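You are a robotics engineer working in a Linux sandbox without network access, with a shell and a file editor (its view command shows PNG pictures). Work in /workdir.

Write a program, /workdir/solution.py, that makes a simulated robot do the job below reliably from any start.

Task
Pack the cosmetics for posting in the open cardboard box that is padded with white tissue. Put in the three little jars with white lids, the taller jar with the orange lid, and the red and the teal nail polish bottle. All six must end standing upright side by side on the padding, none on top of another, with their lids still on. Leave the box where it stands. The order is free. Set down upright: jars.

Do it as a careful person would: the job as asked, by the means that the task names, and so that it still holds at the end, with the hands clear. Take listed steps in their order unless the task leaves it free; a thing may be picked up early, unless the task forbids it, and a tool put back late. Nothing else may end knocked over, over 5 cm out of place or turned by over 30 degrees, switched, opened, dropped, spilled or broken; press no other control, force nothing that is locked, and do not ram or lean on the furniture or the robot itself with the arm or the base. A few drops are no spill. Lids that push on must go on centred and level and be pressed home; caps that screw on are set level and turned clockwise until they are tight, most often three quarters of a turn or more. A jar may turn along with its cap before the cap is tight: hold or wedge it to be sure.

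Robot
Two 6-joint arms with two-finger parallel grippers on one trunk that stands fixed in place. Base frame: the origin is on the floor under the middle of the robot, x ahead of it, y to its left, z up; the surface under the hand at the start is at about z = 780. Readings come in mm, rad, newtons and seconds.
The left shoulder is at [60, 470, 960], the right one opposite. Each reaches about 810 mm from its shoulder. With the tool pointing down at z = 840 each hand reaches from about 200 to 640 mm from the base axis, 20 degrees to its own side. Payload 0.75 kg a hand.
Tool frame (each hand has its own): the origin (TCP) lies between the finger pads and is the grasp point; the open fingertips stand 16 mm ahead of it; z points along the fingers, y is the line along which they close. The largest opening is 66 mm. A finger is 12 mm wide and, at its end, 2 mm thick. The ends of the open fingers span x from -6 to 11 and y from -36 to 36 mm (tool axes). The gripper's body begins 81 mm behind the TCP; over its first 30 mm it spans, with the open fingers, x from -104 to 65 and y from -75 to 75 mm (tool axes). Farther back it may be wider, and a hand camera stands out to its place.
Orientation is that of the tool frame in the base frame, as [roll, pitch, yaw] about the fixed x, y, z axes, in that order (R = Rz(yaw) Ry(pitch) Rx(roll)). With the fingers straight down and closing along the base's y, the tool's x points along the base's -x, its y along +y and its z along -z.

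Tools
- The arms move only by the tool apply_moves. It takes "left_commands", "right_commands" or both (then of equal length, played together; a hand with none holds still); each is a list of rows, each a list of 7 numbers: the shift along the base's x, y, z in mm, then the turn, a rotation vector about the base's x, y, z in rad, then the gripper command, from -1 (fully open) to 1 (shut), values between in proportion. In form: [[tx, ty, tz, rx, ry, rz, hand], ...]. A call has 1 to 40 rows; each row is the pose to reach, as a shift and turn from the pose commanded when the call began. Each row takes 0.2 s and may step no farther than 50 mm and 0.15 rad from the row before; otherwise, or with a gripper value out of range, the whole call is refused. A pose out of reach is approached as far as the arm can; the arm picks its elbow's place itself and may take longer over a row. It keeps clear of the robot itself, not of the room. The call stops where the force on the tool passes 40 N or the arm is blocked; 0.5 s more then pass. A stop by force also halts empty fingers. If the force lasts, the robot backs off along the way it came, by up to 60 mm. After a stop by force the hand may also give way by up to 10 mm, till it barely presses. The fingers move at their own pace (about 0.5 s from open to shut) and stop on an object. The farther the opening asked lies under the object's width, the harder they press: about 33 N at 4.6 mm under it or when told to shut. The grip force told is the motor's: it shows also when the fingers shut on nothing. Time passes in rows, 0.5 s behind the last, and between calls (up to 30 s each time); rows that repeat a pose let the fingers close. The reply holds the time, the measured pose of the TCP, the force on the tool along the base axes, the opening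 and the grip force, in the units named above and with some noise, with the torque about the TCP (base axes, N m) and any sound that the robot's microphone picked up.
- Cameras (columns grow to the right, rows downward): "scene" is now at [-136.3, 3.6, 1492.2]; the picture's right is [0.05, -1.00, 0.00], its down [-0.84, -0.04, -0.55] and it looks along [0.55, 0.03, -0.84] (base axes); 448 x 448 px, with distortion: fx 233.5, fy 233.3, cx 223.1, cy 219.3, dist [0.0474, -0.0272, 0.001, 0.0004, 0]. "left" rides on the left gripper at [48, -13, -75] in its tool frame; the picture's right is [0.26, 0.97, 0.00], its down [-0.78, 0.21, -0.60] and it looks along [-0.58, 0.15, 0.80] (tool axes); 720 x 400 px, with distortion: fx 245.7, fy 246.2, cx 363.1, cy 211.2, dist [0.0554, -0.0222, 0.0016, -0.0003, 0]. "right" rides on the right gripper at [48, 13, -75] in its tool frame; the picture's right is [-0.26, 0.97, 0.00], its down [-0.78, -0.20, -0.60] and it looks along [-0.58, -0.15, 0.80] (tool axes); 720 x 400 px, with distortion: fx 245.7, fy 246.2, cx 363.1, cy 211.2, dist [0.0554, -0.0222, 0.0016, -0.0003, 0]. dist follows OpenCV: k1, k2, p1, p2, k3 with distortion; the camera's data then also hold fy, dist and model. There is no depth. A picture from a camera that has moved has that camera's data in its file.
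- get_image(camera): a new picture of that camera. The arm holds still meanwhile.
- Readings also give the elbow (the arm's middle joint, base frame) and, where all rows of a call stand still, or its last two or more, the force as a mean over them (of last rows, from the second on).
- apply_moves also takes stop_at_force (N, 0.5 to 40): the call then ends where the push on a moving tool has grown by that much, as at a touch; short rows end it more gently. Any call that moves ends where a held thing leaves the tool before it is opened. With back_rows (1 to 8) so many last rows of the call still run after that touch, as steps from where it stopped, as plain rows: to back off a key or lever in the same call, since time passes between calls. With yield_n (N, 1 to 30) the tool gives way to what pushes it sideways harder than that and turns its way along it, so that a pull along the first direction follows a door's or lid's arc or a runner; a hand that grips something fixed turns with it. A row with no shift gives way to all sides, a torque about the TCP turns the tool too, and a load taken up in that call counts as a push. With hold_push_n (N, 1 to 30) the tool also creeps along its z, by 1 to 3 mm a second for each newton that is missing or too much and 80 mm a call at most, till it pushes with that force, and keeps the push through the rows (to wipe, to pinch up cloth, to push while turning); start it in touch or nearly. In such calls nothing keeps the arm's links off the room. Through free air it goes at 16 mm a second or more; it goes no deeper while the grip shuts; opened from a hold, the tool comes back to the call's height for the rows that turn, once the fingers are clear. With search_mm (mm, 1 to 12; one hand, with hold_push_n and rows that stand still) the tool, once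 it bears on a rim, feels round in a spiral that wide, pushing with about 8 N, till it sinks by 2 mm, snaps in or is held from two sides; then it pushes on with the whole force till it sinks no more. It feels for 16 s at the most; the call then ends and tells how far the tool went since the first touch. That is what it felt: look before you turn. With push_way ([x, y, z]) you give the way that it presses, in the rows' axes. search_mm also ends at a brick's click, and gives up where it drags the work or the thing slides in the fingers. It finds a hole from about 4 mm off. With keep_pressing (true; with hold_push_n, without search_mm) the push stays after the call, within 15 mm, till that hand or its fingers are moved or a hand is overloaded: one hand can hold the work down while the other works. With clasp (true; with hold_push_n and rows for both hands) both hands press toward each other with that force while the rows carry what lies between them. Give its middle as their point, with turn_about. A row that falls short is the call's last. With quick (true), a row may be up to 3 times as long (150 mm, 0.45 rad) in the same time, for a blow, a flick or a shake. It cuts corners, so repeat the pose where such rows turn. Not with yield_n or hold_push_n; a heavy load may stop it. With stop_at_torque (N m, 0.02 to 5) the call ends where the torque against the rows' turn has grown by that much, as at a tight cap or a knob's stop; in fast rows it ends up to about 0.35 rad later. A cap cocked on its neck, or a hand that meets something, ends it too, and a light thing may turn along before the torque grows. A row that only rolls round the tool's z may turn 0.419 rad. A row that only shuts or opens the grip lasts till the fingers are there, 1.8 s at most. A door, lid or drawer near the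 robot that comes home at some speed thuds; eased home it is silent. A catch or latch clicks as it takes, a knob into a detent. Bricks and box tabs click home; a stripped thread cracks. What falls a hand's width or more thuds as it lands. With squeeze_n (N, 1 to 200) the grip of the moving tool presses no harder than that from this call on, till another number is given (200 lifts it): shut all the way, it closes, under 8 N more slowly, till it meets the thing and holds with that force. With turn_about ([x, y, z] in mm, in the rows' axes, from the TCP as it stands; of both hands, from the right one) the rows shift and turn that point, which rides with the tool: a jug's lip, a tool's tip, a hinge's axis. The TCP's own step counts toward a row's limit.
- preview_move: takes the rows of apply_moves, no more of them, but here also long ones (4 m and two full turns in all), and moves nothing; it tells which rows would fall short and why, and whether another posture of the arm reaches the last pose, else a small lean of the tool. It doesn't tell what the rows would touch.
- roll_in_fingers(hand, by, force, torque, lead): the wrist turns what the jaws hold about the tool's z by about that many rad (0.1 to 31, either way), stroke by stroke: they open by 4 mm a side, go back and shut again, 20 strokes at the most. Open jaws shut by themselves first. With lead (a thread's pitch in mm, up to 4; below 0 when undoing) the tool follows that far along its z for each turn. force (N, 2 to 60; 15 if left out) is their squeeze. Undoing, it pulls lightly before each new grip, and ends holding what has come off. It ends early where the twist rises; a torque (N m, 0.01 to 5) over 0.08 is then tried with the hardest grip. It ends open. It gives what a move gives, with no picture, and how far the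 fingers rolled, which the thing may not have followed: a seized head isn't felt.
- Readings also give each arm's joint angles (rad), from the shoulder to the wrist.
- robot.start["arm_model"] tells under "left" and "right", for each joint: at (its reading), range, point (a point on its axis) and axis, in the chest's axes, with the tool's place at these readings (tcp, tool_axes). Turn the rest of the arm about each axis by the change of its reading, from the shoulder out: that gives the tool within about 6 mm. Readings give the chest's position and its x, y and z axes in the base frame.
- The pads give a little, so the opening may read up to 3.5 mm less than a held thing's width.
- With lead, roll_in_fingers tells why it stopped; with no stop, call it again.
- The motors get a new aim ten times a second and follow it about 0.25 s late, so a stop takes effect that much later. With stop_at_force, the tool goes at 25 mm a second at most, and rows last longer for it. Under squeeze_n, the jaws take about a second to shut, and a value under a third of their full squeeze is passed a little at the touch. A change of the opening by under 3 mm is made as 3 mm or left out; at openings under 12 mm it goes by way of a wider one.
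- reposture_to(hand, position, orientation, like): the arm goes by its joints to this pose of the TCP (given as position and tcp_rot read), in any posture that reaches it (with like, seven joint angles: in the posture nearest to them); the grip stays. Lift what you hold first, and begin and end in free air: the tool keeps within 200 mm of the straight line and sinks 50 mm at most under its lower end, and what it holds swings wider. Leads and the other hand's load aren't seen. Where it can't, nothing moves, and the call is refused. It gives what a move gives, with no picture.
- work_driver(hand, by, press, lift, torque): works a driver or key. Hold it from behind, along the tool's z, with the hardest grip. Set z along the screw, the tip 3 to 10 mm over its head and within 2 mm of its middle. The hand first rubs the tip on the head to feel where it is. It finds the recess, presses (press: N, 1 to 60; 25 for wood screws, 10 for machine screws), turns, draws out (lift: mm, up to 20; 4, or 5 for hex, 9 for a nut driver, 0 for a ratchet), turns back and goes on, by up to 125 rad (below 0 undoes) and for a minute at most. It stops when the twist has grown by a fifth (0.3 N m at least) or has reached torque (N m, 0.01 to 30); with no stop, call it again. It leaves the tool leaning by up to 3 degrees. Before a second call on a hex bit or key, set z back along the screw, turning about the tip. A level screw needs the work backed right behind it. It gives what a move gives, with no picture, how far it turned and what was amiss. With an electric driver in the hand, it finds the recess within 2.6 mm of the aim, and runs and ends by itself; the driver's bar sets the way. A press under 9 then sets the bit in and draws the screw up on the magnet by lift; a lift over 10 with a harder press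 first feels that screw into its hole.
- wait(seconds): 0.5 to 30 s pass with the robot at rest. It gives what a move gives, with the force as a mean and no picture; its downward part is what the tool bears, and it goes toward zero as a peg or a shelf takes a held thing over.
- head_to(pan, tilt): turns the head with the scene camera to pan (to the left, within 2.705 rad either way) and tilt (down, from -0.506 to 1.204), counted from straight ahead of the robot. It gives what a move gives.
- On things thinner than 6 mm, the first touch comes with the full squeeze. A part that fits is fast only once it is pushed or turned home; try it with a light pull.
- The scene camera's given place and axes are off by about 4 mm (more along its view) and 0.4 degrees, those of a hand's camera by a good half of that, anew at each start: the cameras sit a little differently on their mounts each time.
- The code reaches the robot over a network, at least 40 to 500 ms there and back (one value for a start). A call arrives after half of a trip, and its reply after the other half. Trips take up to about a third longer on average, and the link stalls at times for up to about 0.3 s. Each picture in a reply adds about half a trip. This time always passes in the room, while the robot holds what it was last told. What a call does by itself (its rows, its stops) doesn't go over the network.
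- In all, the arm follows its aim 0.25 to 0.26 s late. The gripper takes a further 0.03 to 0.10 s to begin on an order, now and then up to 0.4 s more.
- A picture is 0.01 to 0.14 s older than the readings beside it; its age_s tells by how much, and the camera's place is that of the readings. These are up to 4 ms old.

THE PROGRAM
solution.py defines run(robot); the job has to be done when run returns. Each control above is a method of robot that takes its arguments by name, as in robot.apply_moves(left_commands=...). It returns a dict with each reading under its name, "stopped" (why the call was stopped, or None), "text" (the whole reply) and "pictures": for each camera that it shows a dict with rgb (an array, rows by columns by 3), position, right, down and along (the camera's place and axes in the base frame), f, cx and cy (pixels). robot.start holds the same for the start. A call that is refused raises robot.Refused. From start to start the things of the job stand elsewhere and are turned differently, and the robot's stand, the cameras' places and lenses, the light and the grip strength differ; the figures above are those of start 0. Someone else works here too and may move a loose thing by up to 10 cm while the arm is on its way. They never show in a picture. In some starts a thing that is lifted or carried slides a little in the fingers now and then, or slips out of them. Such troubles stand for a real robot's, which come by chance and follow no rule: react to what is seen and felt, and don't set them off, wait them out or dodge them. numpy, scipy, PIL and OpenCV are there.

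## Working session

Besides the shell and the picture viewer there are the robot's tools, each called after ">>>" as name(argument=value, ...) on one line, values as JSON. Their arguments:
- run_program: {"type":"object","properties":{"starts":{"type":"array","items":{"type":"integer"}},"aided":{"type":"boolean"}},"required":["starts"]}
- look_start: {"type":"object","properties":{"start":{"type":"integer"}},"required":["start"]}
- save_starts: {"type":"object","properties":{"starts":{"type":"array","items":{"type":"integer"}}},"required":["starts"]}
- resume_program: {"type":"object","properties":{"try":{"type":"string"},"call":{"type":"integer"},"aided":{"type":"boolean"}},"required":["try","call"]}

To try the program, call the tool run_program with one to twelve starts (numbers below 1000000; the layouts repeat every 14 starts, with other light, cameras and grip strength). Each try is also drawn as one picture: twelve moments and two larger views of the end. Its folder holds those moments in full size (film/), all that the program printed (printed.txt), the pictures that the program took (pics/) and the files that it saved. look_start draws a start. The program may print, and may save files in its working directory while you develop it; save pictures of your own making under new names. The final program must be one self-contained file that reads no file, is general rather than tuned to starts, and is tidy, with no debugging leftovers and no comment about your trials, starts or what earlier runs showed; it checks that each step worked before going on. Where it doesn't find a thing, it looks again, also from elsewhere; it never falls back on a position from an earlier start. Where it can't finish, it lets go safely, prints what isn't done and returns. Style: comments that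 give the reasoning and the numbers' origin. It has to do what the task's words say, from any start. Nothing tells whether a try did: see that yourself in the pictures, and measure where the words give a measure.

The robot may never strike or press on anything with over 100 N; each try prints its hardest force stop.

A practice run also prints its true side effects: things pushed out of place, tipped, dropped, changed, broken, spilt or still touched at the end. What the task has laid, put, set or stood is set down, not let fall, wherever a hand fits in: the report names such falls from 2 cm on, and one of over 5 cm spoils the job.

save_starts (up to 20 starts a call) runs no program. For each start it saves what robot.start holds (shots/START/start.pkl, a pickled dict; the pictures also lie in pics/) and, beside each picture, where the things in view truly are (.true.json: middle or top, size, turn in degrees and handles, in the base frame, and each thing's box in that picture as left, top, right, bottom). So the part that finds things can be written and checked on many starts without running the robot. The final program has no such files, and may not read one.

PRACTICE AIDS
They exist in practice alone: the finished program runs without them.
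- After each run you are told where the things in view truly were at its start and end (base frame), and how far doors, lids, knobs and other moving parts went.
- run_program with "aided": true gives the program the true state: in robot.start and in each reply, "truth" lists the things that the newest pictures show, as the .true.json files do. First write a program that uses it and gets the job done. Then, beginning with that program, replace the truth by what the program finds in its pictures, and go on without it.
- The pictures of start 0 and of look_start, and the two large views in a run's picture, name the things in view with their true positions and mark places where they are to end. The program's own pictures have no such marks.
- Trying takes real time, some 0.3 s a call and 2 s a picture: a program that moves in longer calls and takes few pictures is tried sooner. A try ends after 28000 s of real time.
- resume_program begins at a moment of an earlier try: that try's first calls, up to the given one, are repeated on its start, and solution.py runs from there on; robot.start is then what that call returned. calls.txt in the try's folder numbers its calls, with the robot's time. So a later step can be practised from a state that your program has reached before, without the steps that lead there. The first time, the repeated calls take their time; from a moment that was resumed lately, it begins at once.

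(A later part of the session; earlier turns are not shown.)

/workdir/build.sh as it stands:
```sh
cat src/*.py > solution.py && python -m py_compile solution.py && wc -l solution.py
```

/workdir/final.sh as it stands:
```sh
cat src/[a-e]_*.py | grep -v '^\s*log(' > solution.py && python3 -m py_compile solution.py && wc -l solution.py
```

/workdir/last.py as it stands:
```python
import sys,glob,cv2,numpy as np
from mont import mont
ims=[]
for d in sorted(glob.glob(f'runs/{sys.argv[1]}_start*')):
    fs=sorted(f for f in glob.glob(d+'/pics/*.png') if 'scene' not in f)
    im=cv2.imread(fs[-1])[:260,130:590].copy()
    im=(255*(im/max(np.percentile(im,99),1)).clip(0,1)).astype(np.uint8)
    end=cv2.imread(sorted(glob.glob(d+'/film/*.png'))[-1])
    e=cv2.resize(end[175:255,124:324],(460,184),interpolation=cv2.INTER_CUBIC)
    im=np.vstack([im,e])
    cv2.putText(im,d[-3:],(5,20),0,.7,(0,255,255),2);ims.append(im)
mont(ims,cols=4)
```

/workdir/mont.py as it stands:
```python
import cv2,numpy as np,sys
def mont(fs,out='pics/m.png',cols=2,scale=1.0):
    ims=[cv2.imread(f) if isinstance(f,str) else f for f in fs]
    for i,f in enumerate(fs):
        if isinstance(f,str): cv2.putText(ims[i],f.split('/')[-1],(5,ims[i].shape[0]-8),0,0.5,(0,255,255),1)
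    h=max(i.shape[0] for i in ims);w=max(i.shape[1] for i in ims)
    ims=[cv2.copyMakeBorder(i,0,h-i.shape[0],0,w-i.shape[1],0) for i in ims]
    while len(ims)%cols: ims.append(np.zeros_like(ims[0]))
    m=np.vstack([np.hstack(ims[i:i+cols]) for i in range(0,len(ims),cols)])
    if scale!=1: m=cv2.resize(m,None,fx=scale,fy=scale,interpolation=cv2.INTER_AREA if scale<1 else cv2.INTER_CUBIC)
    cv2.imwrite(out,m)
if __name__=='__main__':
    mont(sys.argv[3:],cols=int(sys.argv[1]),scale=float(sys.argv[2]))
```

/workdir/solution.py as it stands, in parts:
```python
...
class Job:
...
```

>>> resume_program(try="030_start213", call=132, aided=true)

```text
start 213: the program ran to its end; ended at 562 s after 162 calls; force stops 0; side effects: none; picture: runs/033_start213/film.png
truly, at the start (base frame, mm): eye cream jar middle [350.0, 190.0, 798.0], turned -90.0 degrees; tissue box top [307.0, 22.0, 783.0], turned 80.0 degrees; brow wax jar middle [260.0, 190.0, 793.0], turned -90.0 degrees; lip balm jar middle [300.0, 260.0, 791.0], turned -90.0 degrees; red nail polish bottle middle [350.0, -170.0, 809.0], turned -90.0 degrees; teal nail polish bottle middle [260.0, -170.0, 809.0], turned -90.0 degrees; night cream jar middle [300.0, -250.0, 822.0], turned -90.0 degrees; red nail polish cap middle [350.0, -170.0, 836.0], turned -90.0 degrees; teal nail polish cap middle [260.0, -170.0, 836.0], turned -90.0 degrees; night cream cap middle [300.0, -250.0, 862.0], turned -90.0 degrees; eye cream cap middle [350.0, 190.0, 813.0], turned -90.0 degrees; brow wax cap middle [260.0, 190.0, 803.0], turned -90.0 degrees; tissue box middle [307.0, 22.0, 816.0], turned 80.0 degrees; lip balm cap middle [300.0, 260.0, 799.0], turned -90.0 degrees; nail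 tip stand middle [510.0, -85.0, 797.0], turned -90.0 degrees; gel pot middle [510.0, -165.0, 793.0], turned -90.0 degrees
truly, at the end (base frame, mm): tissue box top [307.0, 22.0, 783.0], turned 80.0 degrees; red nail polish bottle middle [308.0, 105.0, 812.0], turned -127.0 degrees; teal nail polish bottle middle [279.0, 0.0, 812.0], turned 171.0 degrees; night cream jar middle [299.0, -49.0, 825.0], turned -40.0 degrees; hair roller middle [495.0, 345.0, 805.0], turned -90.0 degrees; brush soap middle [488.0, -350.0, 790.0], turned -90.0 degrees; hair roller middle [487.0, 245.0, 805.0], turned -90.0 degrees; red nail polish cap middle [308.0, 105.0, 839.0], turned -127.0 degrees; straightener jaw middle [566.0, 435.0, 828.0], turned to 10.0 degrees (shut 10.0, open 0.0); hair roller middle [550.0, 295.0, 805.0], turned -90.0 degrees; night cream cap middle [299.0, -49.0, 865.0], turned -40.0 degrees; rinsing bowl middle [585.0, -465.0, 825.0], turned -90.0 degrees; hair roller middle [538.0, 185.0, 805.0], turned -90.0 degrees; gel pot middle [510.0, -165.0, 793.0], turned -90.0 degrees; heat mat middle [590.0, 435.0, 781.0], turned -90.0 degrees; eye cream cap middle [292.0, 51.0, 816.0], turned 0.0 degrees
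truly, parts that move: straightener jaw turns from 10 (shut) to 0 (open) degrees: 10 at the start, 10 to 10 on the way, 10 at the end; nail lamp key slides from 0 (shut) to 2 (open) mm: -0 at the start, -0 to -0 on the way, -0 at the end
```

```bash
cd /workdir && grep -v "^\[[0-9]*\]    \(sight\|up\|before\|opened\|box\|in hand\)" runs/033_start213/log.txt | cut -c1-220
```

```text
[9] survey [305.3  19.5   1.4] [('lip balm', None), ('brow wax', None), ('eye cream', None), ('red nail polish', None), ('teal nail polish', ([ 258.4, -168.1,  780. ])), ('night cream', ([ 297.4, -246.5,  780. ]))]
[15] calib right [ 0.3 -0.1  0.4 -0.2 -2.7  2. ] [-8.2  1.6  0.2] [-1.  -1.4  0.7]
[19] calib box right [-1.2  6.8]
[21]    lying fits [(([ 349.5, -189.8,  795.5]), ([ 0.1, -1. ,  0. ]), 0.45118653774261475)]
[21] find red nail polish [ 350. -170.] [([ 349.5, -189.8,  795.5]), ([ 0.1, -1. ,  0. ])]
[23]    lying fits [(([ 349.8, -190.3,  795.5]), ([-0.1, -1. ,  0. ]), 0.5391674041748047)]
[23] find red nail polish [ 354.1 -225.5] [([ 349.8, -190.3,  795.5]), ([-0.1, -1. ,  0. ])]
[23]    plan risk 0.27
[23] teal nail polish [-28.8  25.  -90.   -1.6]
[26]    top [-0.6  1.6 -0.1]
[32]    pos err [-0.4 -1.3 -0.8]
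[34]    width 16.70
[50]    touch True [0.3 1.3 0.7]
[57]    packed eye cream [25.9 19.8] [23.8 20.1]
[57]    packed teal nail polish [-27.   24.9] [-28.7  23.9]
[57]    plan risk 0.18
[57] night cream [-74.7  -4.5   0.5  -0.8]
[60]    top [ 1.  -1.2  0.6]
[67]    pos err [-1.5 -0.5 -0.3]
[69]    width 46.60
[85]    touch True [0.4 1.3 0.8]
[92]    packed eye cream [23.8 20.1] [23.5 20.1]
[92]    packed teal nail polish [-28.7  23.9] [-28.9  24. ]
[92]    packed night cream [-73.6  -4.6] [-75.1  -4.4]
[94]    lying fits [(([ 349.3, -190. ,  795.5]), ([ 0., -1.,  0.]), 0.5211519002914429)]
[94] find red nail polish [ 351.  -226.1] [([ 349.3, -190. ,  795.5]), ([ 0., -1.,  0.])]
[96]    lying fits [(([ 347.5, -188.6,  795.5]), ([ 0.2, -1. ,  0. ]), 0.5534966588020325)]
[96] find red nail polish [ 349.8 -226. ] [([ 347.5, -188.6,  795.5]), ([ 0.2, -1. ,  0. ])]
[96]    turning risk 0.20 0.00 True
[96] turning red nail polish 18.00 [ 353.8 -246.8  798.5] [-84.6 -28.8] [ 350.8 -260.2  780. ] [118.3  61.2]
[105]    pos err [ 0.7 -0.2  1. ]
[106]    width 16.70
[117]    touch True [ 0.8  0.2 -2.5]
[125]    lying fits [(([ 369.6, -250. ,  795.5]), ([-0.9, -0.5,  0. ]), 0.06490960717201233)]
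[125] find red nail polish [ 351.3 -259.8] (([ 352.6, -259.3,  780. ]), ([0., 0., 1.]))
[127]    lying fits [(([ 327.4, -288. ,  795.5]), ([0.6, 0.8, 0. ]), 0.24319106340408325)]
[127] find red nail polish [ 352.6 -259.3] (([ 352.1, -258.6,  780. ]), ([0., 0., 1.]))
[127]    plan risk 0.16
[127] red nail polish [78.2 13.7  8.5 24.3]
[130]    top [-0.8 -0.2 -0.4]
[135]    pos err [-0.2  0.3  0.1]
[136]    width 16.90
[154]    touch True [0.4 1.6 1.4]
[161]    packed eye cream [23.5 20.1] [23.3 20.2]
[161]    packed red nail polish [80.1 13.7] [81.5 13.1]
[161]    packed teal nail polish [-28.9  24. ] [-28.7  24. ]
[161]    packed night cream [-75.1  -4.4] [-75.1  -4.3]
[162] END real 338 s, clock [561.4]
```

```bash
cd /workdir && cat >> exp/zz_213.py <<'E'
_examine = Job.examine
Job.examine = lambda self, view, item, *a: None if item is self.items[3] and self.items[5].spot is None else _examine(self, view, item, *a)
E
sh build.sh && cat exp/zz_213.py >> solution.py
```

```text
1430 solution.py
```

>>> resume_program(try="030_start213", call=132, aided=true)

```text
start 213: the program ran to its end; ended at 599 s after 176 calls; force stops 0; side effects: none; picture: runs/034_start213/film.png
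truly, at the start (base frame, mm): eye cream jar middle [350.0, 190.0, 798.0], turned -90.0 degrees; tissue box top [307.0, 22.0, 783.0], turned 80.0 degrees; brow wax jar middle [260.0, 190.0, 793.0], turned -90.0 degrees; lip balm jar middle [300.0, 260.0, 791.0], turned -90.0 degrees; red nail polish bottle middle [350.0, -170.0, 809.0], turned -90.0 degrees; teal nail polish bottle middle [260.0, -170.0, 809.0], turned -90.0 degrees; night cream jar middle [300.0, -250.0, 822.0], turned -90.0 degrees; red nail polish cap middle [350.0, -170.0, 836.0], turned -90.0 degrees; teal nail polish cap middle [260.0, -170.0, 836.0], turned -90.0 degrees; night cream cap middle [300.0, -250.0, 862.0], turned -90.0 degrees; eye cream cap middle [350.0, 190.0, 813.0], turned -90.0 degrees; brow wax cap middle [260.0, 190.0, 803.0], turned -90.0 degrees; tissue box middle [307.0, 22.0, 816.0], turned 80.0 degrees; lip balm cap middle [300.0, 260.0, 799.0], turned -90.0 degrees; nail tip stand middle [510.0, -85.0, 797.0], turned -90.0 degrees; gel pot middle [510.0, -165.0, 793.0], turned -90.0 degrees
truly, at the end (base frame, mm): tissue box top [307.0, 22.0, 783.0], turned 80.0 degrees; red nail polish bottle middle [308.0, 103.0, 812.0], turned -141.0 degrees; teal nail polish bottle middle [280.0, 2.0, 812.0], turned 175.0 degrees; night cream jar middle [299.0, -47.0, 825.0], turned -50.0 degrees; hair roller middle [495.0, 345.0, 805.0], turned -90.0 degrees; brush soap middle [488.0, -350.0, 790.0], turned -90.0 degrees; hair roller middle [487.0, 245.0, 805.0], turned -90.0 degrees; red nail polish cap middle [308.0, 103.0, 839.0], turned -141.0 degrees; straightener jaw middle [566.0, 435.0, 828.0], turned to 10.0 degrees (shut 10.0, open 0.0); hair roller middle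 [550.0, 295.0, 805.0], turned -90.0 degrees; rinsing bowl middle [585.0, -465.0, 825.0], turned -90.0 degrees; night cream cap middle [299.0, -47.0, 865.0], turned -50.0 degrees; hair roller middle [538.0, 185.0, 805.0], turned -90.0 degrees; heat mat middle [590.0, 435.0, 781.0], turned -90.0 degrees; eye cream cap middle [292.0, 51.0, 816.0], turned 0.0 degrees; towel drawer middle [386.0, 452.0, 663.0], slid to 0.0 (shut 0.0, open 328.0)
truly, parts that move: straightener jaw turns from 10 (shut) to 0 (open) degrees: 10 at the start, 10 to 10 on the way, 10 at the end; towel drawer slides from 0 (shut) to 328 (open) mm: 0 at the start, 0 to 0 on the way, 0 at the end; nail kit drawer slides from 0 (shut) to 328 (open) mm: 0 at the start, 0 to 0 on the way, 0 at the end; nail lamp key slides from 0 (shut) to 2 (open) mm: -0 at the start, -0 to -0 on the way, -0 at the end
Looking again: the red nail polish is not to be found
```

```bash
cd /workdir && sh final.sh && awk 'length>120' solution.py; grep -n "^\s*log(\|zz_\|pickle\|truth\|open(\|Development" solution.py; cp solution.py exp/final_035.py
```

```text
1383 solution.py
```

>>> run_program(starts=[230,231,232,233,234,235,236,237,238,239,240,241], aided=false)

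```text
start 230: the program ran to its end; ended at 356 s after 225 calls; force stops 0; side effects: none; picture: runs/035_start230/film.png
truly, at the start (base frame, mm): eye cream jar middle [400.0, 140.0, 798.0], turned -90.0 degrees; tissue box top [371.0, -83.0, 783.0], turned -19.0 degrees; brow wax jar middle [310.0, 140.0, 793.0], turned -90.0 degrees; lip balm jar middle [350.0, 210.0, 791.0], turned -90.0 degrees; red nail polish bottle middle [400.0, -220.0, 809.0], turned -90.0 degrees; teal nail polish bottle middle [310.0, -220.0, 809.0], turned -90.0 degrees; night cream jar middle [350.0, -300.0, 822.0], turned -90.0 degrees; night cream cap middle [350.0, -300.0, 862.0], turned -90.0 degrees; red nail polish cap middle [400.0, -220.0, 836.0], turned -90.0 degrees; teal nail polish cap middle [310.0, -220.0, 836.0], turned -90.0 degrees; tissue box middle [371.0, -83.0, 816.0], turned -19.0 degrees; brow wax cap middle [310.0, 140.0, 803.0], turned -90.0 degrees; eye cream cap middle [400.0, 140.0, 813.0], turned -90.0 degrees; gel pot middle [560.0, -215.0, 793.0], turned -90.0 degrees; nail tip stand middle [560.0, -135.0, 797.0], turned -90.0 degrees; lip balm cap middle [350.0, 210.0, 799.0], turned -90.0 degrees
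truly, at the end (base frame, mm): tissue box top [371.0, -83.0, 783.0], turned -19.0 degrees; red nail polish bottle middle [405.0, -66.0, 812.0], turned -63.0 degrees; teal nail polish bottle middle [380.0, -106.0, 812.0], turned -104.0 degrees; night cream jar middle [443.0, -106.0, 825.0], turned -141.0 degrees; teal nail polish cap middle [380.0, -106.0, 839.0], turned -104.0 degrees; brush soap middle [538.0, -400.0, 790.0], turned -90.0 degrees; night cream cap middle [443.0, -106.0, 865.0], turned -141.0 degrees; hair roller middle [545.0, 295.0, 805.0], turned -90.0 degrees; straightener jaw middle [616.0, 385.0, 828.0], turned to 10.0 degrees (shut 10.0, open 0.0); red nail polish cap middle [405.0, -66.0, 839.0], turned -63.0 degrees; hair roller middle [537.0, 195.0, 805.0], turned -90.0 degrees; tissue box middle [371.0, -83.0, 816.0], turned -19.0 degrees; eye cream cap middle [296.0, -57.0, 816.0], turned -65.0 degrees; brow wax cap middle [352.0, -63.0, 806.0], turned -165.0 degrees; gel pot middle [560.0, -215.0, 793.0], turned -90.0 degrees; hair roller middle [600.0, 245.0, 805.0], turned -90.0 degrees
truly, parts that move: straightener jaw turns from 10 (shut) to 0 (open) degrees: 10 at the start, 10 to 10 on the way, 10 at the end; towel drawer slides from 0 (shut) to 328 (open) mm: 0 at the start, 0 to 0 on the way, 0 at the end; nail kit drawer slides from 0 (shut) to 328 (open) mm: 0 at the start, 0 to 0 on the way, 0 at the end

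start 231: the program ran to its end; ended at 357 s after 221 calls; force stops 0; side effects: none; picture: runs/035_start231/film.png
truly, at the start (base frame, mm): eye cream jar middle [350.0, 190.0, 798.0], turned -90.0 degrees; tissue box top [367.0, 30.0, 783.0], turned -86.0 degrees; brow wax jar middle [260.0, 190.0, 793.0], turned -90.0 degrees; lip balm jar middle [300.0, 260.0, 791.0], turned -90.0 degrees; red nail polish bottle middle [350.0, -170.0, 809.0], turned -90.0 degrees; teal nail polish bottle middle [260.0, -170.0, 809.0], turned -90.0 degrees; night cream jar middle [300.0, -250.0, 822.0], turned -90.0 degrees; red nail polish cap middle [350.0, -170.0, 836.0], turned -90.0 degrees; teal nail polish cap middle [260.0, -170.0, 836.0], turned -90.0 degrees; night cream cap middle [300.0, -250.0, 862.0], turned -90.0 degrees; tissue box middle [367.0, 30.0, 816.0], turned -86.0 degrees; eye cream cap middle [350.0, 190.0, 813.0], turned -90.0 degrees; nail tip stand middle [510.0, -85.0, 797.0], turned -90.0 degrees; brow wax cap middle [260.0, 190.0, 803.0], turned -90.0 degrees; gel pot middle [510.0, -165.0, 793.0], turned -90.0 degrees; nail tip stand middle [510.0, -5.0, 797.0], turned -90.0 degrees
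truly, at the end (base frame, mm): tissue box top [367.0, 30.0, 783.0], turned -86.0 degrees; red nail polish bottle middle [352.0, 107.0, 812.0], turned -129.0 degrees; teal nail polish bottle middle [347.0, 3.0, 812.0], turned -176.0 degrees; night cream jar middle [375.0, -43.0, 825.0], turned -41.0 degrees; hair roller middle [495.0, 345.0, 805.0], turned -90.0 degrees; brush soap middle [488.0, -350.0, 790.0], turned -90.0 degrees; hair roller middle [487.0, 245.0, 805.0], turned -90.0 degrees; straightener jaw middle [566.0, 435.0, 828.0], turned to 10.0 degrees (shut 10.0, open 0.0); red nail polish cap middle [352.0, 107.0, 839.0], turned -129.0 degrees; hair roller middle [550.0, 295.0, 805.0], turned -90.0 degrees; rinsing bowl middle [585.0, -465.0, 825.0], turned -90.0 degrees; night cream cap middle [375.0, -43.0, 865.0], turned -41.0 degrees; hair roller middle [538.0, 185.0, 805.0], turned -90.0 degrees; heat mat middle [590.0, 435.0, 781.0], turned -90.0 degrees; gel pot middle [510.0, -165.0, 793.0], turned -90.0 degrees; lip balm cap middle [394.0, 78.0, 802.0], turned 8.0 degrees
truly, parts that move: claw clip jaw turns from 0 (shut) to 38 (open) degrees: -0 at the start, -0 to -0 on the way, -0 at the end; straightener jaw turns from 10 (shut) to 0 (open) degrees: 10 at the start, 10 to 10 on the way, 10 at the end; roller heater key slides from 0 (shut) to 2 (open) mm: -0 at the start, -0 to -0 on the way, -0 at the end

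start 232: the program ran to its end; ended at 336 s after 224 calls; force stops 0; side effects: none; picture: runs/035_start232/film.png
truly, at the start (base frame, mm): eye cream jar middle [400.0, 140.0, 798.0], turned -90.0 degrees; tissue box top [338.0, -26.0, 783.0], turned 95.0 degrees; brow wax jar middle [310.0, 140.0, 793.0], turned -90.0 degrees; lip balm jar middle [350.0, 210.0, 791.0], turned -90.0 degrees; red nail polish bottle middle [400.0, -220.0, 809.0], turned -90.0 degrees; teal nail polish bottle middle [310.0, -220.0, 809.0], turned -90.0 degrees; night cream jar middle [350.0, -300.0, 822.0], turned -90.0 degrees; eye cream cap middle [400.0, 140.0, 813.0], turned -90.0 degrees; brow wax cap middle [310.0, 140.0, 803.0], turned -90.0 degrees; night cream cap middle [350.0, -300.0, 862.0], turned -90.0 degrees; lip balm cap middle [350.0, 210.0, 799.0], turned -90.0 degrees; teal nail polish cap middle [310.0, -220.0, 836.0], turned -90.0 degrees; red nail polish cap middle [400.0, -220.0, 836.0], turned -90.0 degrees; tissue box middle [338.0, -26.0, 816.0], turned 95.0 degrees; hair roller middle [537.0, 195.0, 805.0], turned -90.0 degrees; hair roller middle [588.0, 135.0, 805.0], turned -90.0 degrees
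truly, at the end (base frame, mm): tissue box top [338.0, -26.0, 783.0], turned 95.0 degrees; red nail polish bottle middle [361.0, -43.0, 812.0], turned -124.0 degrees; teal nail polish bottle middle [372.0, -98.0, 812.0], turned -177.0 degrees; night cream jar middle [322.0, -86.0, 825.0], turned -116.0 degrees; night cream cap middle [322.0, -86.0, 865.0], turned -116.0 degrees; teal nail polish cap middle [372.0, -98.0, 839.0], turned -177.0 degrees; brush soap middle [538.0, -400.0, 790.0], turned -90.0 degrees; hair roller middle [545.0, 295.0, 805.0], turned -90.0 degrees; straightener jaw middle [616.0, 385.0, 828.0], turned to 10.0 degrees (shut 10.0, open 0.0); hair roller middle [537.0, 195.0, 805.0], turned -90.0 degrees; red nail polish cap middle [361.0, -43.0, 839.0], turned -124.0 degrees; gel pot middle [560.0, -215.0, 793.0], turned -90.0 degrees; hair roller middle [600.0, 245.0, 805.0], turned -90.0 degrees; towel drawer middle [436.0, 402.0, 663.0], slid to 0.0 (shut 0.0, open 328.0); eye cream cap middle [313.0, 26.0, 816.0], turned 22.0 degrees; lip balm cap middle [316.0, -34.0, 802.0], turned 1.0 degrees
truly, parts that move: straightener jaw turns from 10 (shut) to 0 (open) degrees: 10 at the start, 10 to 10 on the way, 10 at the end; towel drawer slides from 0 (shut) to 328 (open) mm: 0 at the start, 0 to 0 on the way, 0 at the end; nail kit drawer slides from 0 (shut) to 328 (open) mm: 0 at the start, 0 to 0 on the way, 0 at the end

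start 233: the program ran to its end; ended at 400 s after 223 calls; force stops 0; side effects: none; picture: runs/035_start233/film.png
truly, at the start (base frame, mm): eye cream jar middle [400.0, 140.0, 798.0], turned -90.0 degrees; tissue box top [348.0, -31.0, 783.0], turned 106.0 degrees; lip balm jar middle [350.0, 210.0, 791.0], turned -90.0 degrees; red nail polish bottle middle [400.0, -220.0, 809.0], turned -90.0 degrees; teal nail polish bottle middle [310.0, -220.0, 809.0], turned -90.0 degrees; night cream jar middle [350.0, -300.0, 822.0], turned -90.0 degrees; teal nail polish cap middle [310.0, -220.0, 836.0], turned -90.0 degrees; night cream cap middle [350.0, -300.0, 862.0], turned -90.0 degrees; red nail polish cap middle [400.0, -220.0, 836.0], turned -90.0 degrees; eye cream cap middle [400.0, 140.0, 813.0], turned -90.0 degrees; brow wax cap middle [310.0, 140.0, 803.0], turned -90.0 degrees; lip balm cap middle [350.0, 210.0, 799.0], turned -90.0 degrees; tissue box middle [348.0, -31.0, 816.0], turned 106.0 degrees; hair roller middle [537.0, 195.0, 805.0], turned -90.0 degrees; nail tip stand middle [560.0, -135.0, 797.0], turned -90.0 degrees; gel pot middle [560.0, -215.0, 793.0], turned -90.0 degrees
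truly, at the end (base frame, mm): tissue box top [349.0, -31.0, 783.0], turned 106.0 degrees; red nail polish bottle middle [355.0, -109.0, 812.0], turned -23.0 degrees; teal nail polish bottle middle [385.0, -75.0, 812.0], turned -166.0 degrees; night cream jar middle [337.0, -52.0, 825.0], turned -110.0 degrees; red nail polish cap middle [355.0, -109.0, 839.0], turned -23.0 degrees; brush soap middle [538.0, -400.0, 790.0], turned -90.0 degrees; hair roller middle [545.0, 295.0, 805.0], turned -90.0 degrees; night cream cap middle [337.0, -52.0, 865.0], turned -110.0 degrees; straightener jaw middle [616.0, 385.0, 828.0], turned to 10.0 degrees (shut 10.0, open 0.0); teal nail polish cap middle [385.0, -75.0, 839.0], turned -166.0 degrees; hair roller middle [537.0, 195.0, 805.0], turned -90.0 degrees; gel pot middle [560.0, -215.0, 793.0], turned -90.0 degrees; hair roller middle [600.0, 245.0, 805.0], turned -90.0 degrees; eye cream cap middle [329.0, 44.0, 816.0], turned -61.0 degrees; towel drawer middle [436.0, 402.0, 663.0], slid to 0.0 (shut 0.0, open 328.0); rinsing bowl middle [635.0, -515.0, 825.0], turned -90.0 degrees
truly, parts that move: straightener jaw turns from 10 (shut) to 0 (open) degrees: 10 at the start, 10 to 10 on the way, 10 at the end; nail kit drawer slides from 0 (shut) to 328 (open) mm: 0 at the start, 0 to 0 on the way, 0 at the end; towel drawer slides from 0 (shut) to 328 (open) mm: 0 at the start, 0 to 0 on the way, 0 at the end

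start 234: the program ran to its end; ended at 368 s after 221 calls; force stops 0; side effects: none; picture: runs/035_start234/film.png
truly, at the start (base frame, mm): eye cream jar middle [350.0, 190.0, 798.0], turned -90.0 degrees; tissue box top [380.0, 15.0, 783.0], turned -96.0 degrees; lip balm jar middle [300.0, 260.0, 791.0], turned -90.0 degrees; red nail polish bottle middle [350.0, -170.0, 809.0], turned -90.0 degrees; teal nail polish bottle middle [260.0, -170.0, 809.0], turned -90.0 degrees; night cream jar middle [300.0, -250.0, 822.0], turned -90.0 degrees; red nail polish cap middle [350.0, -170.0, 836.0], turned -90.0 degrees; teal nail polish cap middle [260.0, -170.0, 836.0], turned -90.0 degrees; night cream cap middle [300.0, -250.0, 862.0], turned -90.0 degrees; eye cream cap middle [350.0, 190.0, 813.0], turned -90.0 degrees; tissue box middle [380.0, 15.0, 816.0], turned -96.0 degrees; brow wax cap middle [260.0, 190.0, 803.0], turned -90.0 degrees; lip balm cap middle [300.0, 260.0, 799.0], turned -90.0 degrees; nail tip stand middle [510.0, -85.0, 797.0], turned -90.0 degrees; gel pot middle [510.0, -165.0, 793.0], turned -90.0 degrees; nail tip stand middle [510.0, -5.0, 797.0], turned -90.0 degrees
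truly, at the end (base frame, mm): tissue box top [381.0, 15.0, 783.0], turned -96.0 degrees; teal nail polish bottle middle [397.0, -69.0, 812.0], turned -78.0 degrees; night cream jar middle [359.0, -44.0, 825.0], turned -134.0 degrees; hair roller middle [495.0, 345.0, 805.0], turned -90.0 degrees; brush soap middle [488.0, -350.0, 790.0], turned -90.0 degrees; hair roller middle [487.0, 245.0, 805.0], turned -90.0 degrees; straightener jaw middle [566.0, 435.0, 828.0], turned to 10.0 degrees (shut 10.0, open 0.0); hair roller middle [550.0, 295.0, 805.0], turned -90.0 degrees; rinsing bowl middle [585.0, -465.0, 825.0], turned -90.0 degrees; night cream cap middle [359.0, -44.0, 865.0], turned -134.0 degrees; teal nail polish cap middle [397.0, -69.0, 839.0], turned -78.0 degrees; hair roller middle [538.0, 185.0, 805.0], turned -90.0 degrees; gel pot middle [510.0, -165.0, 793.0], turned -90.0 degrees; brow wax cap middle [366.0, 65.0, 806.0], turned -91.0 degrees; heat mat middle [590.0, 435.0, 781.0], turned -90.0 degrees; hair straightener middle [593.0, 435.0, 799.0], turned -90.0 degrees
truly, parts that move: straightener jaw turns from 10 (shut) to 0 (open) degrees: 10 at the start, 10 to 10 on the way, 10 at the end; roller heater key slides from 0 (shut) to 2 (open) mm: -0 at the start, -0 to -0 on the way, -0 at the end; claw clip jaw turns from 0 (shut) to 38 (open) degrees: -0 at the start, -0 to -0 on the way, -0 at the end

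start 235: the program ran to its end; ended at 358 s after 225 calls; force stops 0; side effects: none; picture: runs/035_start235/film.png
truly, at the start (base frame, mm): eye cream jar middle [350.0, 190.0, 798.0], turned -90.0 degrees; tissue box top [301.0, -5.0, 783.0], turned -113.0 degrees; brow wax jar middle [260.0, 190.0, 793.0], turned -90.0 degrees; lip balm jar middle [300.0, 260.0, 791.0], turned -90.0 degrees; red nail polish bottle middle [350.0, -170.0, 809.0], turned -90.0 degrees; teal nail polish bottle middle [260.0, -170.0, 809.0], turned -90.0 degrees; night cream jar middle [300.0, -250.0, 822.0], turned -90.0 degrees; eye cream cap middle [350.0, 190.0, 813.0], turned -90.0 degrees; red nail polish cap middle [350.0, -170.0, 836.0], turned -90.0 degrees; night cream cap middle [300.0, -250.0, 862.0], turned -90.0 degrees; teal nail polish cap middle [260.0, -170.0, 836.0], turned -90.0 degrees; lip balm cap middle [300.0, 260.0, 799.0], turned -90.0 degrees; brow wax cap middle [260.0, 190.0, 803.0], turned -90.0 degrees; hair roller middle [487.0, 245.0, 805.0], turned -90.0 degrees; hair roller middle [538.0, 185.0, 805.0], turned -90.0 degrees; tissue box middle [301.0, -5.0, 816.0], turned -113.0 degrees
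truly, at the end (base frame, mm): tissue box top [301.0, -5.0, 783.0], turned -113.0 degrees; red nail polish bottle middle [315.0, -42.0, 812.0], turned 82.0 degrees; teal nail polish bottle middle [349.0, 62.0, 812.0], turned -70.0 degrees; night cream jar middle [276.0, -72.0, 825.0], turned -67.0 degrees; hair roller middle [495.0, 345.0, 805.0], turned -90.0 degrees; brush soap middle [488.0, -350.0, 790.0], turned -90.0 degrees; hair roller middle [487.0, 245.0, 805.0], turned -90.0 degrees; straightener jaw middle [566.0, 435.0, 828.0], turned to 10.0 degrees (shut 10.0, open 0.0); night cream cap middle [276.0, -72.0, 865.0], turned -67.0 degrees; hair roller middle [550.0, 295.0, 805.0], turned -90.0 degrees; rinsing bowl middle [585.0, -465.0, 825.0], turned -90.0 degrees; teal nail polish cap middle [349.0, 62.0, 839.0], turned -70.0 degrees; hair roller middle [538.0, 185.0, 805.0], turned -90.0 degrees; red nail polish cap middle [315.0, -42.0, 839.0], turned 82.0 degrees; gel pot middle [510.0, -165.0, 793.0], turned -90.0 degrees; heat mat middle [590.0, 435.0, 781.0], turned -90.0 degrees
truly, parts that move: straightener jaw turns from 10 (shut) to 0 (open) degrees: 10 at the start, 10 to 10 on the way, 10 at the end; nail kit drawer slides from 0 (shut) to 328 (open) mm: 0 at the start, 0 to 0 on the way, 0 at the end

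start 236: the program ran to its end; ended at 379 s after 221 calls; force stops 0; side effects: none; picture: runs/035_start236/film.png
truly, at the start (base frame, mm): eye cream jar middle [350.0, 190.0, 798.0], turned -90.0 degrees; tissue box top [308.0, 10.0, 783.0], turned 89.0 degrees; brow wax jar middle [260.0, 190.0, 793.0], turned -90.0 degrees; lip balm jar middle [300.0, 260.0, 791.0], turned -90.0 degrees; red nail polish bottle middle [350.0, -170.0, 809.0], turned -90.0 degrees; teal nail polish bottle middle [260.0, -170.0, 809.0], turned -90.0 degrees; night cream jar middle [300.0, -250.0, 822.0], turned -90.0 degrees; red nail polish cap middle [350.0, -170.0, 836.0], turned -90.0 degrees; teal nail polish cap middle [260.0, -170.0, 836.0], turned -90.0 degrees; night cream cap middle [300.0, -250.0, 862.0], turned -90.0 degrees; eye cream cap middle [350.0, 190.0, 813.0], turned -90.0 degrees; brow wax cap middle [260.0, 190.0, 803.0], turned -90.0 degrees; tissue box middle [308.0, 10.0, 816.0], turned 89.0 degrees; lip balm cap middle [300.0, 260.0, 799.0], turned -90.0 degrees; nail tip stand middle [510.0, -85.0, 797.0], turned -90.0 degrees; gel pot middle [510.0, -165.0, 793.0], turned -90.0 degrees
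truly, at the end (base frame, mm): tissue box top [308.0, 10.0, 783.0], turned 89.0 degrees; red nail polish bottle middle [282.0, -13.0, 812.0], turned -146.0 degrees; teal nail polish bottle middle [295.0, 91.0, 812.0], turned -15.0 degrees; night cream jar middle [303.0, -62.0, 825.0], turned -41.0 degrees; hair roller middle [495.0, 345.0, 805.0], turned -90.0 degrees; brush soap middle [488.0, -350.0, 790.0], turned -90.0 degrees; hair roller middle [487.0, 245.0, 805.0], turned -90.0 degrees; teal nail polish cap middle [295.0, 91.0, 839.0], turned -15.0 degrees; straightener jaw middle [566.0, 435.0, 828.0], turned to 10.0 degrees (shut 10.0, open 0.0); hair roller middle [550.0, 295.0, 805.0], turned -90.0 degrees; night cream cap middle [303.0, -62.0, 865.0], turned -41.0 degrees; rinsing bowl middle [585.0, -465.0, 825.0], turned -90.0 degrees; hair roller middle [538.0, 185.0, 805.0], turned -90.0 degrees; eye cream cap middle [331.0, 55.0, 816.0], turned -10.0 degrees; gel pot middle [510.0, -165.0, 793.0], turned -90.0 degrees; heat mat middle [590.0, 435.0, 781.0], turned -90.0 degrees
truly, parts that move: straightener jaw turns from 10 (shut) to 0 (open) degrees: 10 at the start, 10 to 10 on the way, 10 at the end

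start 237: the program ran to its end; ended at 411 s after 222 calls; force stops 0; side effects: none; picture: runs/035_start237/film.png
truly, at the start (base frame, mm): eye cream jar middle [350.0, 240.0, 798.0], turned -90.0 degrees; tissue box top [346.0, 48.0, 783.0], turned -125.0 degrees; brow wax jar middle [260.0, 240.0, 793.0], turned -90.0 degrees; lip balm jar middle [300.0, 310.0, 791.0], turned -90.0 degrees; red nail polish bottle middle [350.0, -120.0, 809.0], turned -90.0 degrees; teal nail polish bottle middle [260.0, -120.0, 809.0], turned -90.0 degrees; night cream jar middle [300.0, -200.0, 822.0], turned -90.0 degrees; teal nail polish cap middle [260.0, -120.0, 836.0], turned -90.0 degrees; night cream cap middle [300.0, -200.0, 862.0], turned -90.0 degrees; hair roller middle [487.0, 295.0, 805.0], turned -90.0 degrees; red nail polish cap middle [350.0, -120.0, 836.0], turned -90.0 degrees; eye cream cap middle [350.0, 240.0, 813.0], turned -90.0 degrees; hair roller middle [495.0, 395.0, 805.0], turned -90.0 degrees; hair roller middle [538.0, 235.0, 805.0], turned -90.0 degrees; hair roller middle [550.0, 345.0, 805.0], turned -90.0 degrees; lip balm cap middle [300.0, 310.0, 799.0], turned -90.0 degrees
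truly, at the end (base frame, mm): tissue box top [347.0, 48.0, 783.0], turned -125.0 degrees; red nail polish bottle middle [355.0, 15.0, 812.0], turned 126.0 degrees; teal nail polish bottle middle [330.0, -27.0, 812.0], turned -31.0 degrees; night cream jar middle [300.0, 16.0, 825.0], turned 5.0 degrees; hair roller middle [495.0, 395.0, 805.0], turned -90.0 degrees; hair roller middle [487.0, 295.0, 805.0], turned -90.0 degrees; brush soap middle [488.0, -300.0, 790.0], turned -90.0 degrees; hair roller middle [550.0, 345.0, 805.0], turned -90.0 degrees; straightener jaw middle [566.0, 485.0, 828.0], turned to 10.0 degrees (shut 10.0, open 0.0); eye cream cap middle [392.0, 109.0, 816.0], turned 23.0 degrees; hair roller middle [538.0, 235.0, 805.0], turned -90.0 degrees; rinsing bowl middle [585.0, -415.0, 825.0], turned -90.0 degrees; lip balm cap middle [330.0, 61.0, 802.0], turned -37.0 degrees; heat mat middle [590.0, 485.0, 781.0], turned -90.0 degrees; night cream cap middle [300.0, 16.0, 865.0], turned 5.0 degrees; hair straightener middle [593.0, 485.0, 799.0], turned -90.0 degrees
truly, parts that move: towel drawer slides from 0 (shut) to 328 (open) mm: 0 at the start, 0 to 0 on the way, 0 at the end; straightener jaw turns from 10 (shut) to 0 (open) degrees: 10 at the start, 10 to 10 on the way, 10 at the end

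start 238: the program ran to its end; ended at 540 s after 310 calls; force stops 0; side effects: none; picture: runs/035_start238/film.png
truly, at the start (base frame, mm): eye cream jar middle [400.0, 240.0, 798.0], turned -90.0 degrees; tissue box top [396.0, 67.0, 783.0], turned -106.0 degrees; brow wax jar middle [310.0, 240.0, 793.0], turned -90.0 degrees; lip balm jar middle [350.0, 310.0, 791.0], turned -90.0 degrees; red nail polish bottle middle [400.0, -120.0, 809.0], turned -90.0 degrees; teal nail polish bottle middle [310.0, -120.0, 809.0], turned -90.0 degrees; night cream jar middle [350.0, -200.0, 822.0], turned -90.0 degrees; teal nail polish cap middle [310.0, -120.0, 836.0], turned -90.0 degrees; red nail polish cap middle [400.0, -120.0, 836.0], turned -90.0 degrees; night cream cap middle [350.0, -200.0, 862.0], turned -90.0 degrees; tissue box middle [396.0, 67.0, 816.0], turned -106.0 degrees; brow wax cap middle [310.0, 240.0, 803.0], turned -90.0 degrees; eye cream cap middle [400.0, 240.0, 813.0], turned -90.0 degrees; nail tip stand middle [560.0, -35.0, 797.0], turned -90.0 degrees; gel pot middle [560.0, -115.0, 793.0], turned -90.0 degrees; lip balm cap middle [350.0, 310.0, 799.0], turned -90.0 degrees
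truly, at the end (base frame, mm): tissue box top [397.0, 67.0, 783.0], turned -106.0 degrees; red nail polish bottle middle [353.0, 0.0, 812.0], turned 5.0 degrees; teal nail polish bottle middle [413.0, 57.0, 812.0], turned 30.0 degrees; night cream jar middle [405.0, -4.0, 825.0], turned -119.0 degrees; hair roller middle [545.0, 395.0, 805.0], turned -90.0 degrees; hair roller middle [537.0, 295.0, 805.0], turned -90.0 degrees; brush soap middle [538.0, -300.0, 790.0], turned -90.0 degrees; eye cream cap middle [436.0, 105.0, 816.0], turned -15.0 degrees; hair roller middle [600.0, 345.0, 805.0], turned -90.0 degrees; teal nail polish cap middle [413.0, 57.0, 839.0], turned 30.0 degrees; straightener jaw middle [616.0, 485.0, 828.0], turned to 10.0 degrees (shut 10.0, open 0.0); hair roller middle [588.0, 235.0, 805.0], turned -90.0 degrees; tissue box middle [397.0, 67.0, 816.0], turned -106.0 degrees; rinsing bowl middle [635.0, -415.0, 825.0], turned -90.0 degrees; brow wax cap middle [368.0, 46.0, 806.0], turned -96.0 degrees; night cream cap middle [405.0, -4.0, 865.0], turned -119.0 degrees
truly, parts that move: nail kit drawer slides from 0 (shut) to 328 (open) mm: 0 at the start, 0 to 0 on the way, 0 at the end; towel drawer slides from 0 (shut) to 328 (open) mm: 0 at the start, 0 to 0 on the way, 0 at the end; straightener jaw turns from 10 (shut) to 0 (open) degrees: 10 at the start, 10 to 10 on the way, 10 at the end; nail lamp key slides from 0 (shut) to 2 (open) mm: -0 at the start, -0 to -0 on the way, -0 at the end
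Looking again: the teal nail polish came loose or was caught as it was lifted

start 239: the program ran to its end; ended at 411 s after 219 calls; force stops 0; side effects: none; picture: runs/035_start239/film.png
truly, at the start (base frame, mm): eye cream jar middle [350.0, 190.0, 798.0], turned -90.0 degrees; tissue box top [315.0, -2.0, 783.0], turned -169.0 degrees; brow wax jar middle [260.0, 190.0, 793.0], turned -90.0 degrees; lip balm jar middle [300.0, 260.0, 791.0], turned -90.0 degrees; red nail polish bottle middle [350.0, -170.0, 809.0], turned -90.0 degrees; teal nail polish bottle middle [260.0, -170.0, 809.0], turned -90.0 degrees; night cream jar middle [300.0, -250.0, 822.0], turned -90.0 degrees; night cream cap middle [300.0, -250.0, 862.0], turned -90.0 degrees; red nail polish cap middle [350.0, -170.0, 836.0], turned -90.0 degrees; teal nail polish cap middle [260.0, -170.0, 836.0], turned -90.0 degrees; brow wax cap middle [260.0, 190.0, 803.0], turned -90.0 degrees; eye cream cap middle [350.0, 190.0, 813.0], turned -90.0 degrees; tissue box middle [315.0, -2.0, 816.0], turned -169.0 degrees; lip balm cap middle [300.0, 260.0, 799.0], turned -90.0 degrees; gel pot middle [510.0, -165.0, 793.0], turned -90.0 degrees; nail tip stand middle [510.0, -85.0, 797.0], turned -90.0 degrees
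truly, at the end (base frame, mm): tissue box top [315.0, -2.0, 783.0], turned -169.0 degrees; red nail polish bottle middle [397.0, -5.0, 812.0], turned -64.0 degrees; teal nail polish bottle middle [241.0, 5.0, 812.0], turned -79.0 degrees; night cream jar middle [331.0, -19.0, 825.0], turned -34.0 degrees; hair roller middle [495.0, 345.0, 805.0], turned -90.0 degrees; brush soap middle [488.0, -350.0, 790.0], turned -90.0 degrees; hair roller middle [487.0, 245.0, 805.0], turned -90.0 degrees; straightener jaw middle [566.0, 435.0, 828.0], turned to 10.0 degrees (shut 10.0, open 0.0); hair roller middle [550.0, 295.0, 805.0], turned -90.0 degrees; rinsing bowl middle [585.0, -465.0, 825.0], turned -90.0 degrees; hair roller middle [538.0, 185.0, 805.0], turned -90.0 degrees; heat mat middle [590.0, 435.0, 781.0], turned -90.0 degrees; gel pot middle [510.0, -165.0, 793.0], turned -90.0 degrees; hair straightener middle [593.0, 435.0, 799.0], turned -90.0 degrees; night cream cap middle [331.0, -19.0, 865.0], turned -34.0 degrees; nail buffing block middle [630.0, 355.0, 791.0], turned -6.0 degrees
truly, parts that move: straightener jaw turns from 10 (shut) to 0 (open) degrees: 10 at the start, 10 to 10 on the way, 10 at the end

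start 240: the program ran to its end; ended at 353 s after 225 calls; force stops 0; side effects: none; picture: runs/035_start240/film.png
truly, at the start (base frame, mm): eye cream jar middle [400.0, 240.0, 798.0], turned -90.0 degrees; tissue box top [372.0, 128.0, 783.0], turned -175.0 degrees; brow wax jar middle [310.0, 240.0, 793.0], turned -90.0 degrees; lip balm jar middle [350.0, 310.0, 791.0], turned -90.0 degrees; red nail polish bottle middle [400.0, -120.0, 809.0], turned -90.0 degrees; teal nail polish bottle middle [310.0, -120.0, 809.0], turned -90.0 degrees; night cream jar middle [350.0, -200.0, 822.0], turned -90.0 degrees; teal nail polish cap middle [310.0, -120.0, 836.0], turned -90.0 degrees; red nail polish cap middle [400.0, -120.0, 836.0], turned -90.0 degrees; night cream cap middle [350.0, -200.0, 862.0], turned -90.0 degrees; tissue box middle [372.0, 128.0, 816.0], turned -175.0 degrees; nail tip stand middle [560.0, -35.0, 797.0], turned -90.0 degrees; brow wax cap middle [310.0, 240.0, 803.0], turned -90.0 degrees; gel pot middle [560.0, -115.0, 793.0], turned -90.0 degrees; eye cream cap middle [400.0, 240.0, 813.0], turned -90.0 degrees; nail tip stand middle [560.0, 45.0, 797.0], turned -90.0 degrees
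truly, at the end (base frame, mm): tissue box top [375.0, 126.0, 783.0], turned -175.0 degrees; red nail polish bottle middle [305.0, 97.0, 812.0], turned 26.0 degrees; teal nail polish bottle middle [303.0, 144.0, 812.0], turned 13.0 degrees; night cream jar middle [384.0, 110.0, 825.0], turned 6.0 degrees; teal nail polish cap middle [303.0, 144.0, 839.0], turned 13.0 degrees; night cream cap middle [384.0, 110.0, 865.0], turned 6.0 degrees; brow wax cap middle [349.0, 145.0, 806.0], turned -89.0 degrees; hair roller middle [545.0, 395.0, 805.0], turned -90.0 degrees; red nail polish cap middle [305.0, 97.0, 839.0], turned 26.0 degrees; hair roller middle [537.0, 295.0, 805.0], turned -90.0 degrees; tissue box middle [375.0, 126.0, 816.0], turned -175.0 degrees; brush soap middle [538.0, -300.0, 790.0], turned -90.0 degrees; eye cream cap middle [455.0, 131.0, 816.0], turned 1.0 degrees; hair roller middle [600.0, 345.0, 805.0], turned -90.0 degrees; straightener jaw middle [616.0, 485.0, 828.0], turned to 10.0 degrees (shut 10.0, open 0.0); hair roller middle [588.0, 235.0, 805.0], turned -90.0 degrees
truly, parts that move: towel drawer slides from 0 (shut) to 328 (open) mm: 0 at the start, 0 to 0 on the way, 0 at the end; roller heater key slides from 0 (shut) to 2 (open) mm: -0 at the start, -0 to -0 on the way, -0 at the end; nail kit drawer slides from 0 (shut) to 328 (open) mm: 0 at the start, 0 to 0 on the way, 0 at the end; straightener jaw turns from 10 (shut) to 0 (open) degrees: 10 at the start, 10 to 10 on the way, 10 at the end

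start 241: the program ran to its end; ended at 341 s after 221 calls; force stops 0; side effects: none; picture: runs/035_start241/film.png
truly, at the start (base frame, mm): eye cream jar middle [350.0, 190.0, 798.0], turned -90.0 degrees; tissue box top [307.0, 22.0, 783.0], turned 80.0 degrees; brow wax jar middle [260.0, 190.0, 793.0], turned -90.0 degrees; lip balm jar middle [300.0, 260.0, 791.0], turned -90.0 degrees; red nail polish bottle middle [350.0, -170.0, 809.0], turned -90.0 degrees; teal nail polish bottle middle [260.0, -170.0, 809.0], turned -90.0 degrees; night cream jar middle [300.0, -250.0, 822.0], turned -90.0 degrees; teal nail polish cap middle [260.0, -170.0, 836.0], turned -90.0 degrees; night cream cap middle [300.0, -250.0, 862.0], turned -90.0 degrees; red nail polish cap middle [350.0, -170.0, 836.0], turned -90.0 degrees; eye cream cap middle [350.0, 190.0, 813.0], turned -90.0 degrees; brow wax cap middle [260.0, 190.0, 803.0], turned -90.0 degrees; lip balm cap middle [300.0, 260.0, 799.0], turned -90.0 degrees; tissue box middle [307.0, 22.0, 816.0], turned 80.0 degrees; hair roller middle [487.0, 245.0, 805.0], turned -90.0 degrees; hair roller middle [538.0, 185.0, 805.0], turned -90.0 degrees
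truly, at the end (base frame, mm): tissue box top [307.0, 22.0, 783.0], turned 80.0 degrees; red nail polish bottle middle [306.0, 101.0, 812.0], turned 18.0 degrees; teal nail polish bottle middle [296.0, 47.0, 812.0], turned -96.0 degrees; night cream jar middle [302.0, -50.0, 825.0], turned -50.0 degrees; hair roller middle [495.0, 345.0, 805.0], turned -90.0 degrees; brush soap middle [488.0, -350.0, 790.0], turned -90.0 degrees; hair roller middle [487.0, 245.0, 805.0], turned -90.0 degrees; red nail polish cap middle [306.0, 101.0, 839.0], turned 18.0 degrees; straightener jaw middle [566.0, 435.0, 828.0], turned to 10.0 degrees (shut 10.0, open 0.0); hair roller middle [550.0, 295.0, 805.0], turned -90.0 degrees; night cream cap middle [302.0, -50.0, 865.0], turned -50.0 degrees; rinsing bowl middle [585.0, -465.0, 825.0], turned -90.0 degrees; teal nail polish cap middle [296.0, 47.0, 839.0], turned -96.0 degrees; hair roller middle [538.0, 185.0, 805.0], turned -90.0 degrees; gel pot middle [510.0, -165.0, 793.0], turned -90.0 degrees; heat mat middle [590.0, 435.0, 781.0], turned -90.0 degrees
truly, parts that move: straightener jaw turns from 10 (shut) to 0 (open) degrees: 10 at the start, 10 to 10 on the way, 10 at the end
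```

```bash
cd /workdir && sed -i 's/end\[175:255,124:324\]/end[150:254,200:460]/' last.py && python3 last.py 035; for s in $(seq 230 241); do echo -n "$s:$(tail -1 runs/035_start$s/calls.txt | cut -d' ' -f1) "; done; echo; ls runs/035_start238/pics | grep png | tail -18 | tr '\n' ' '
```

```text
230:225 231:221 232:224 233:223 234:221 235:225 236:221 237:222 238:310 239:219 240:225 241:221 
194_right.png 206_scene.png 208_right.png 210_right.png 213_right.png 224_right.png 226_right.png 245_right.png 248_right.png 250_right.png 277_right.png 279_right.png 312_right.png 314_right.png 317_right.png 328_right.png 330_right.png 352_right.png 
```

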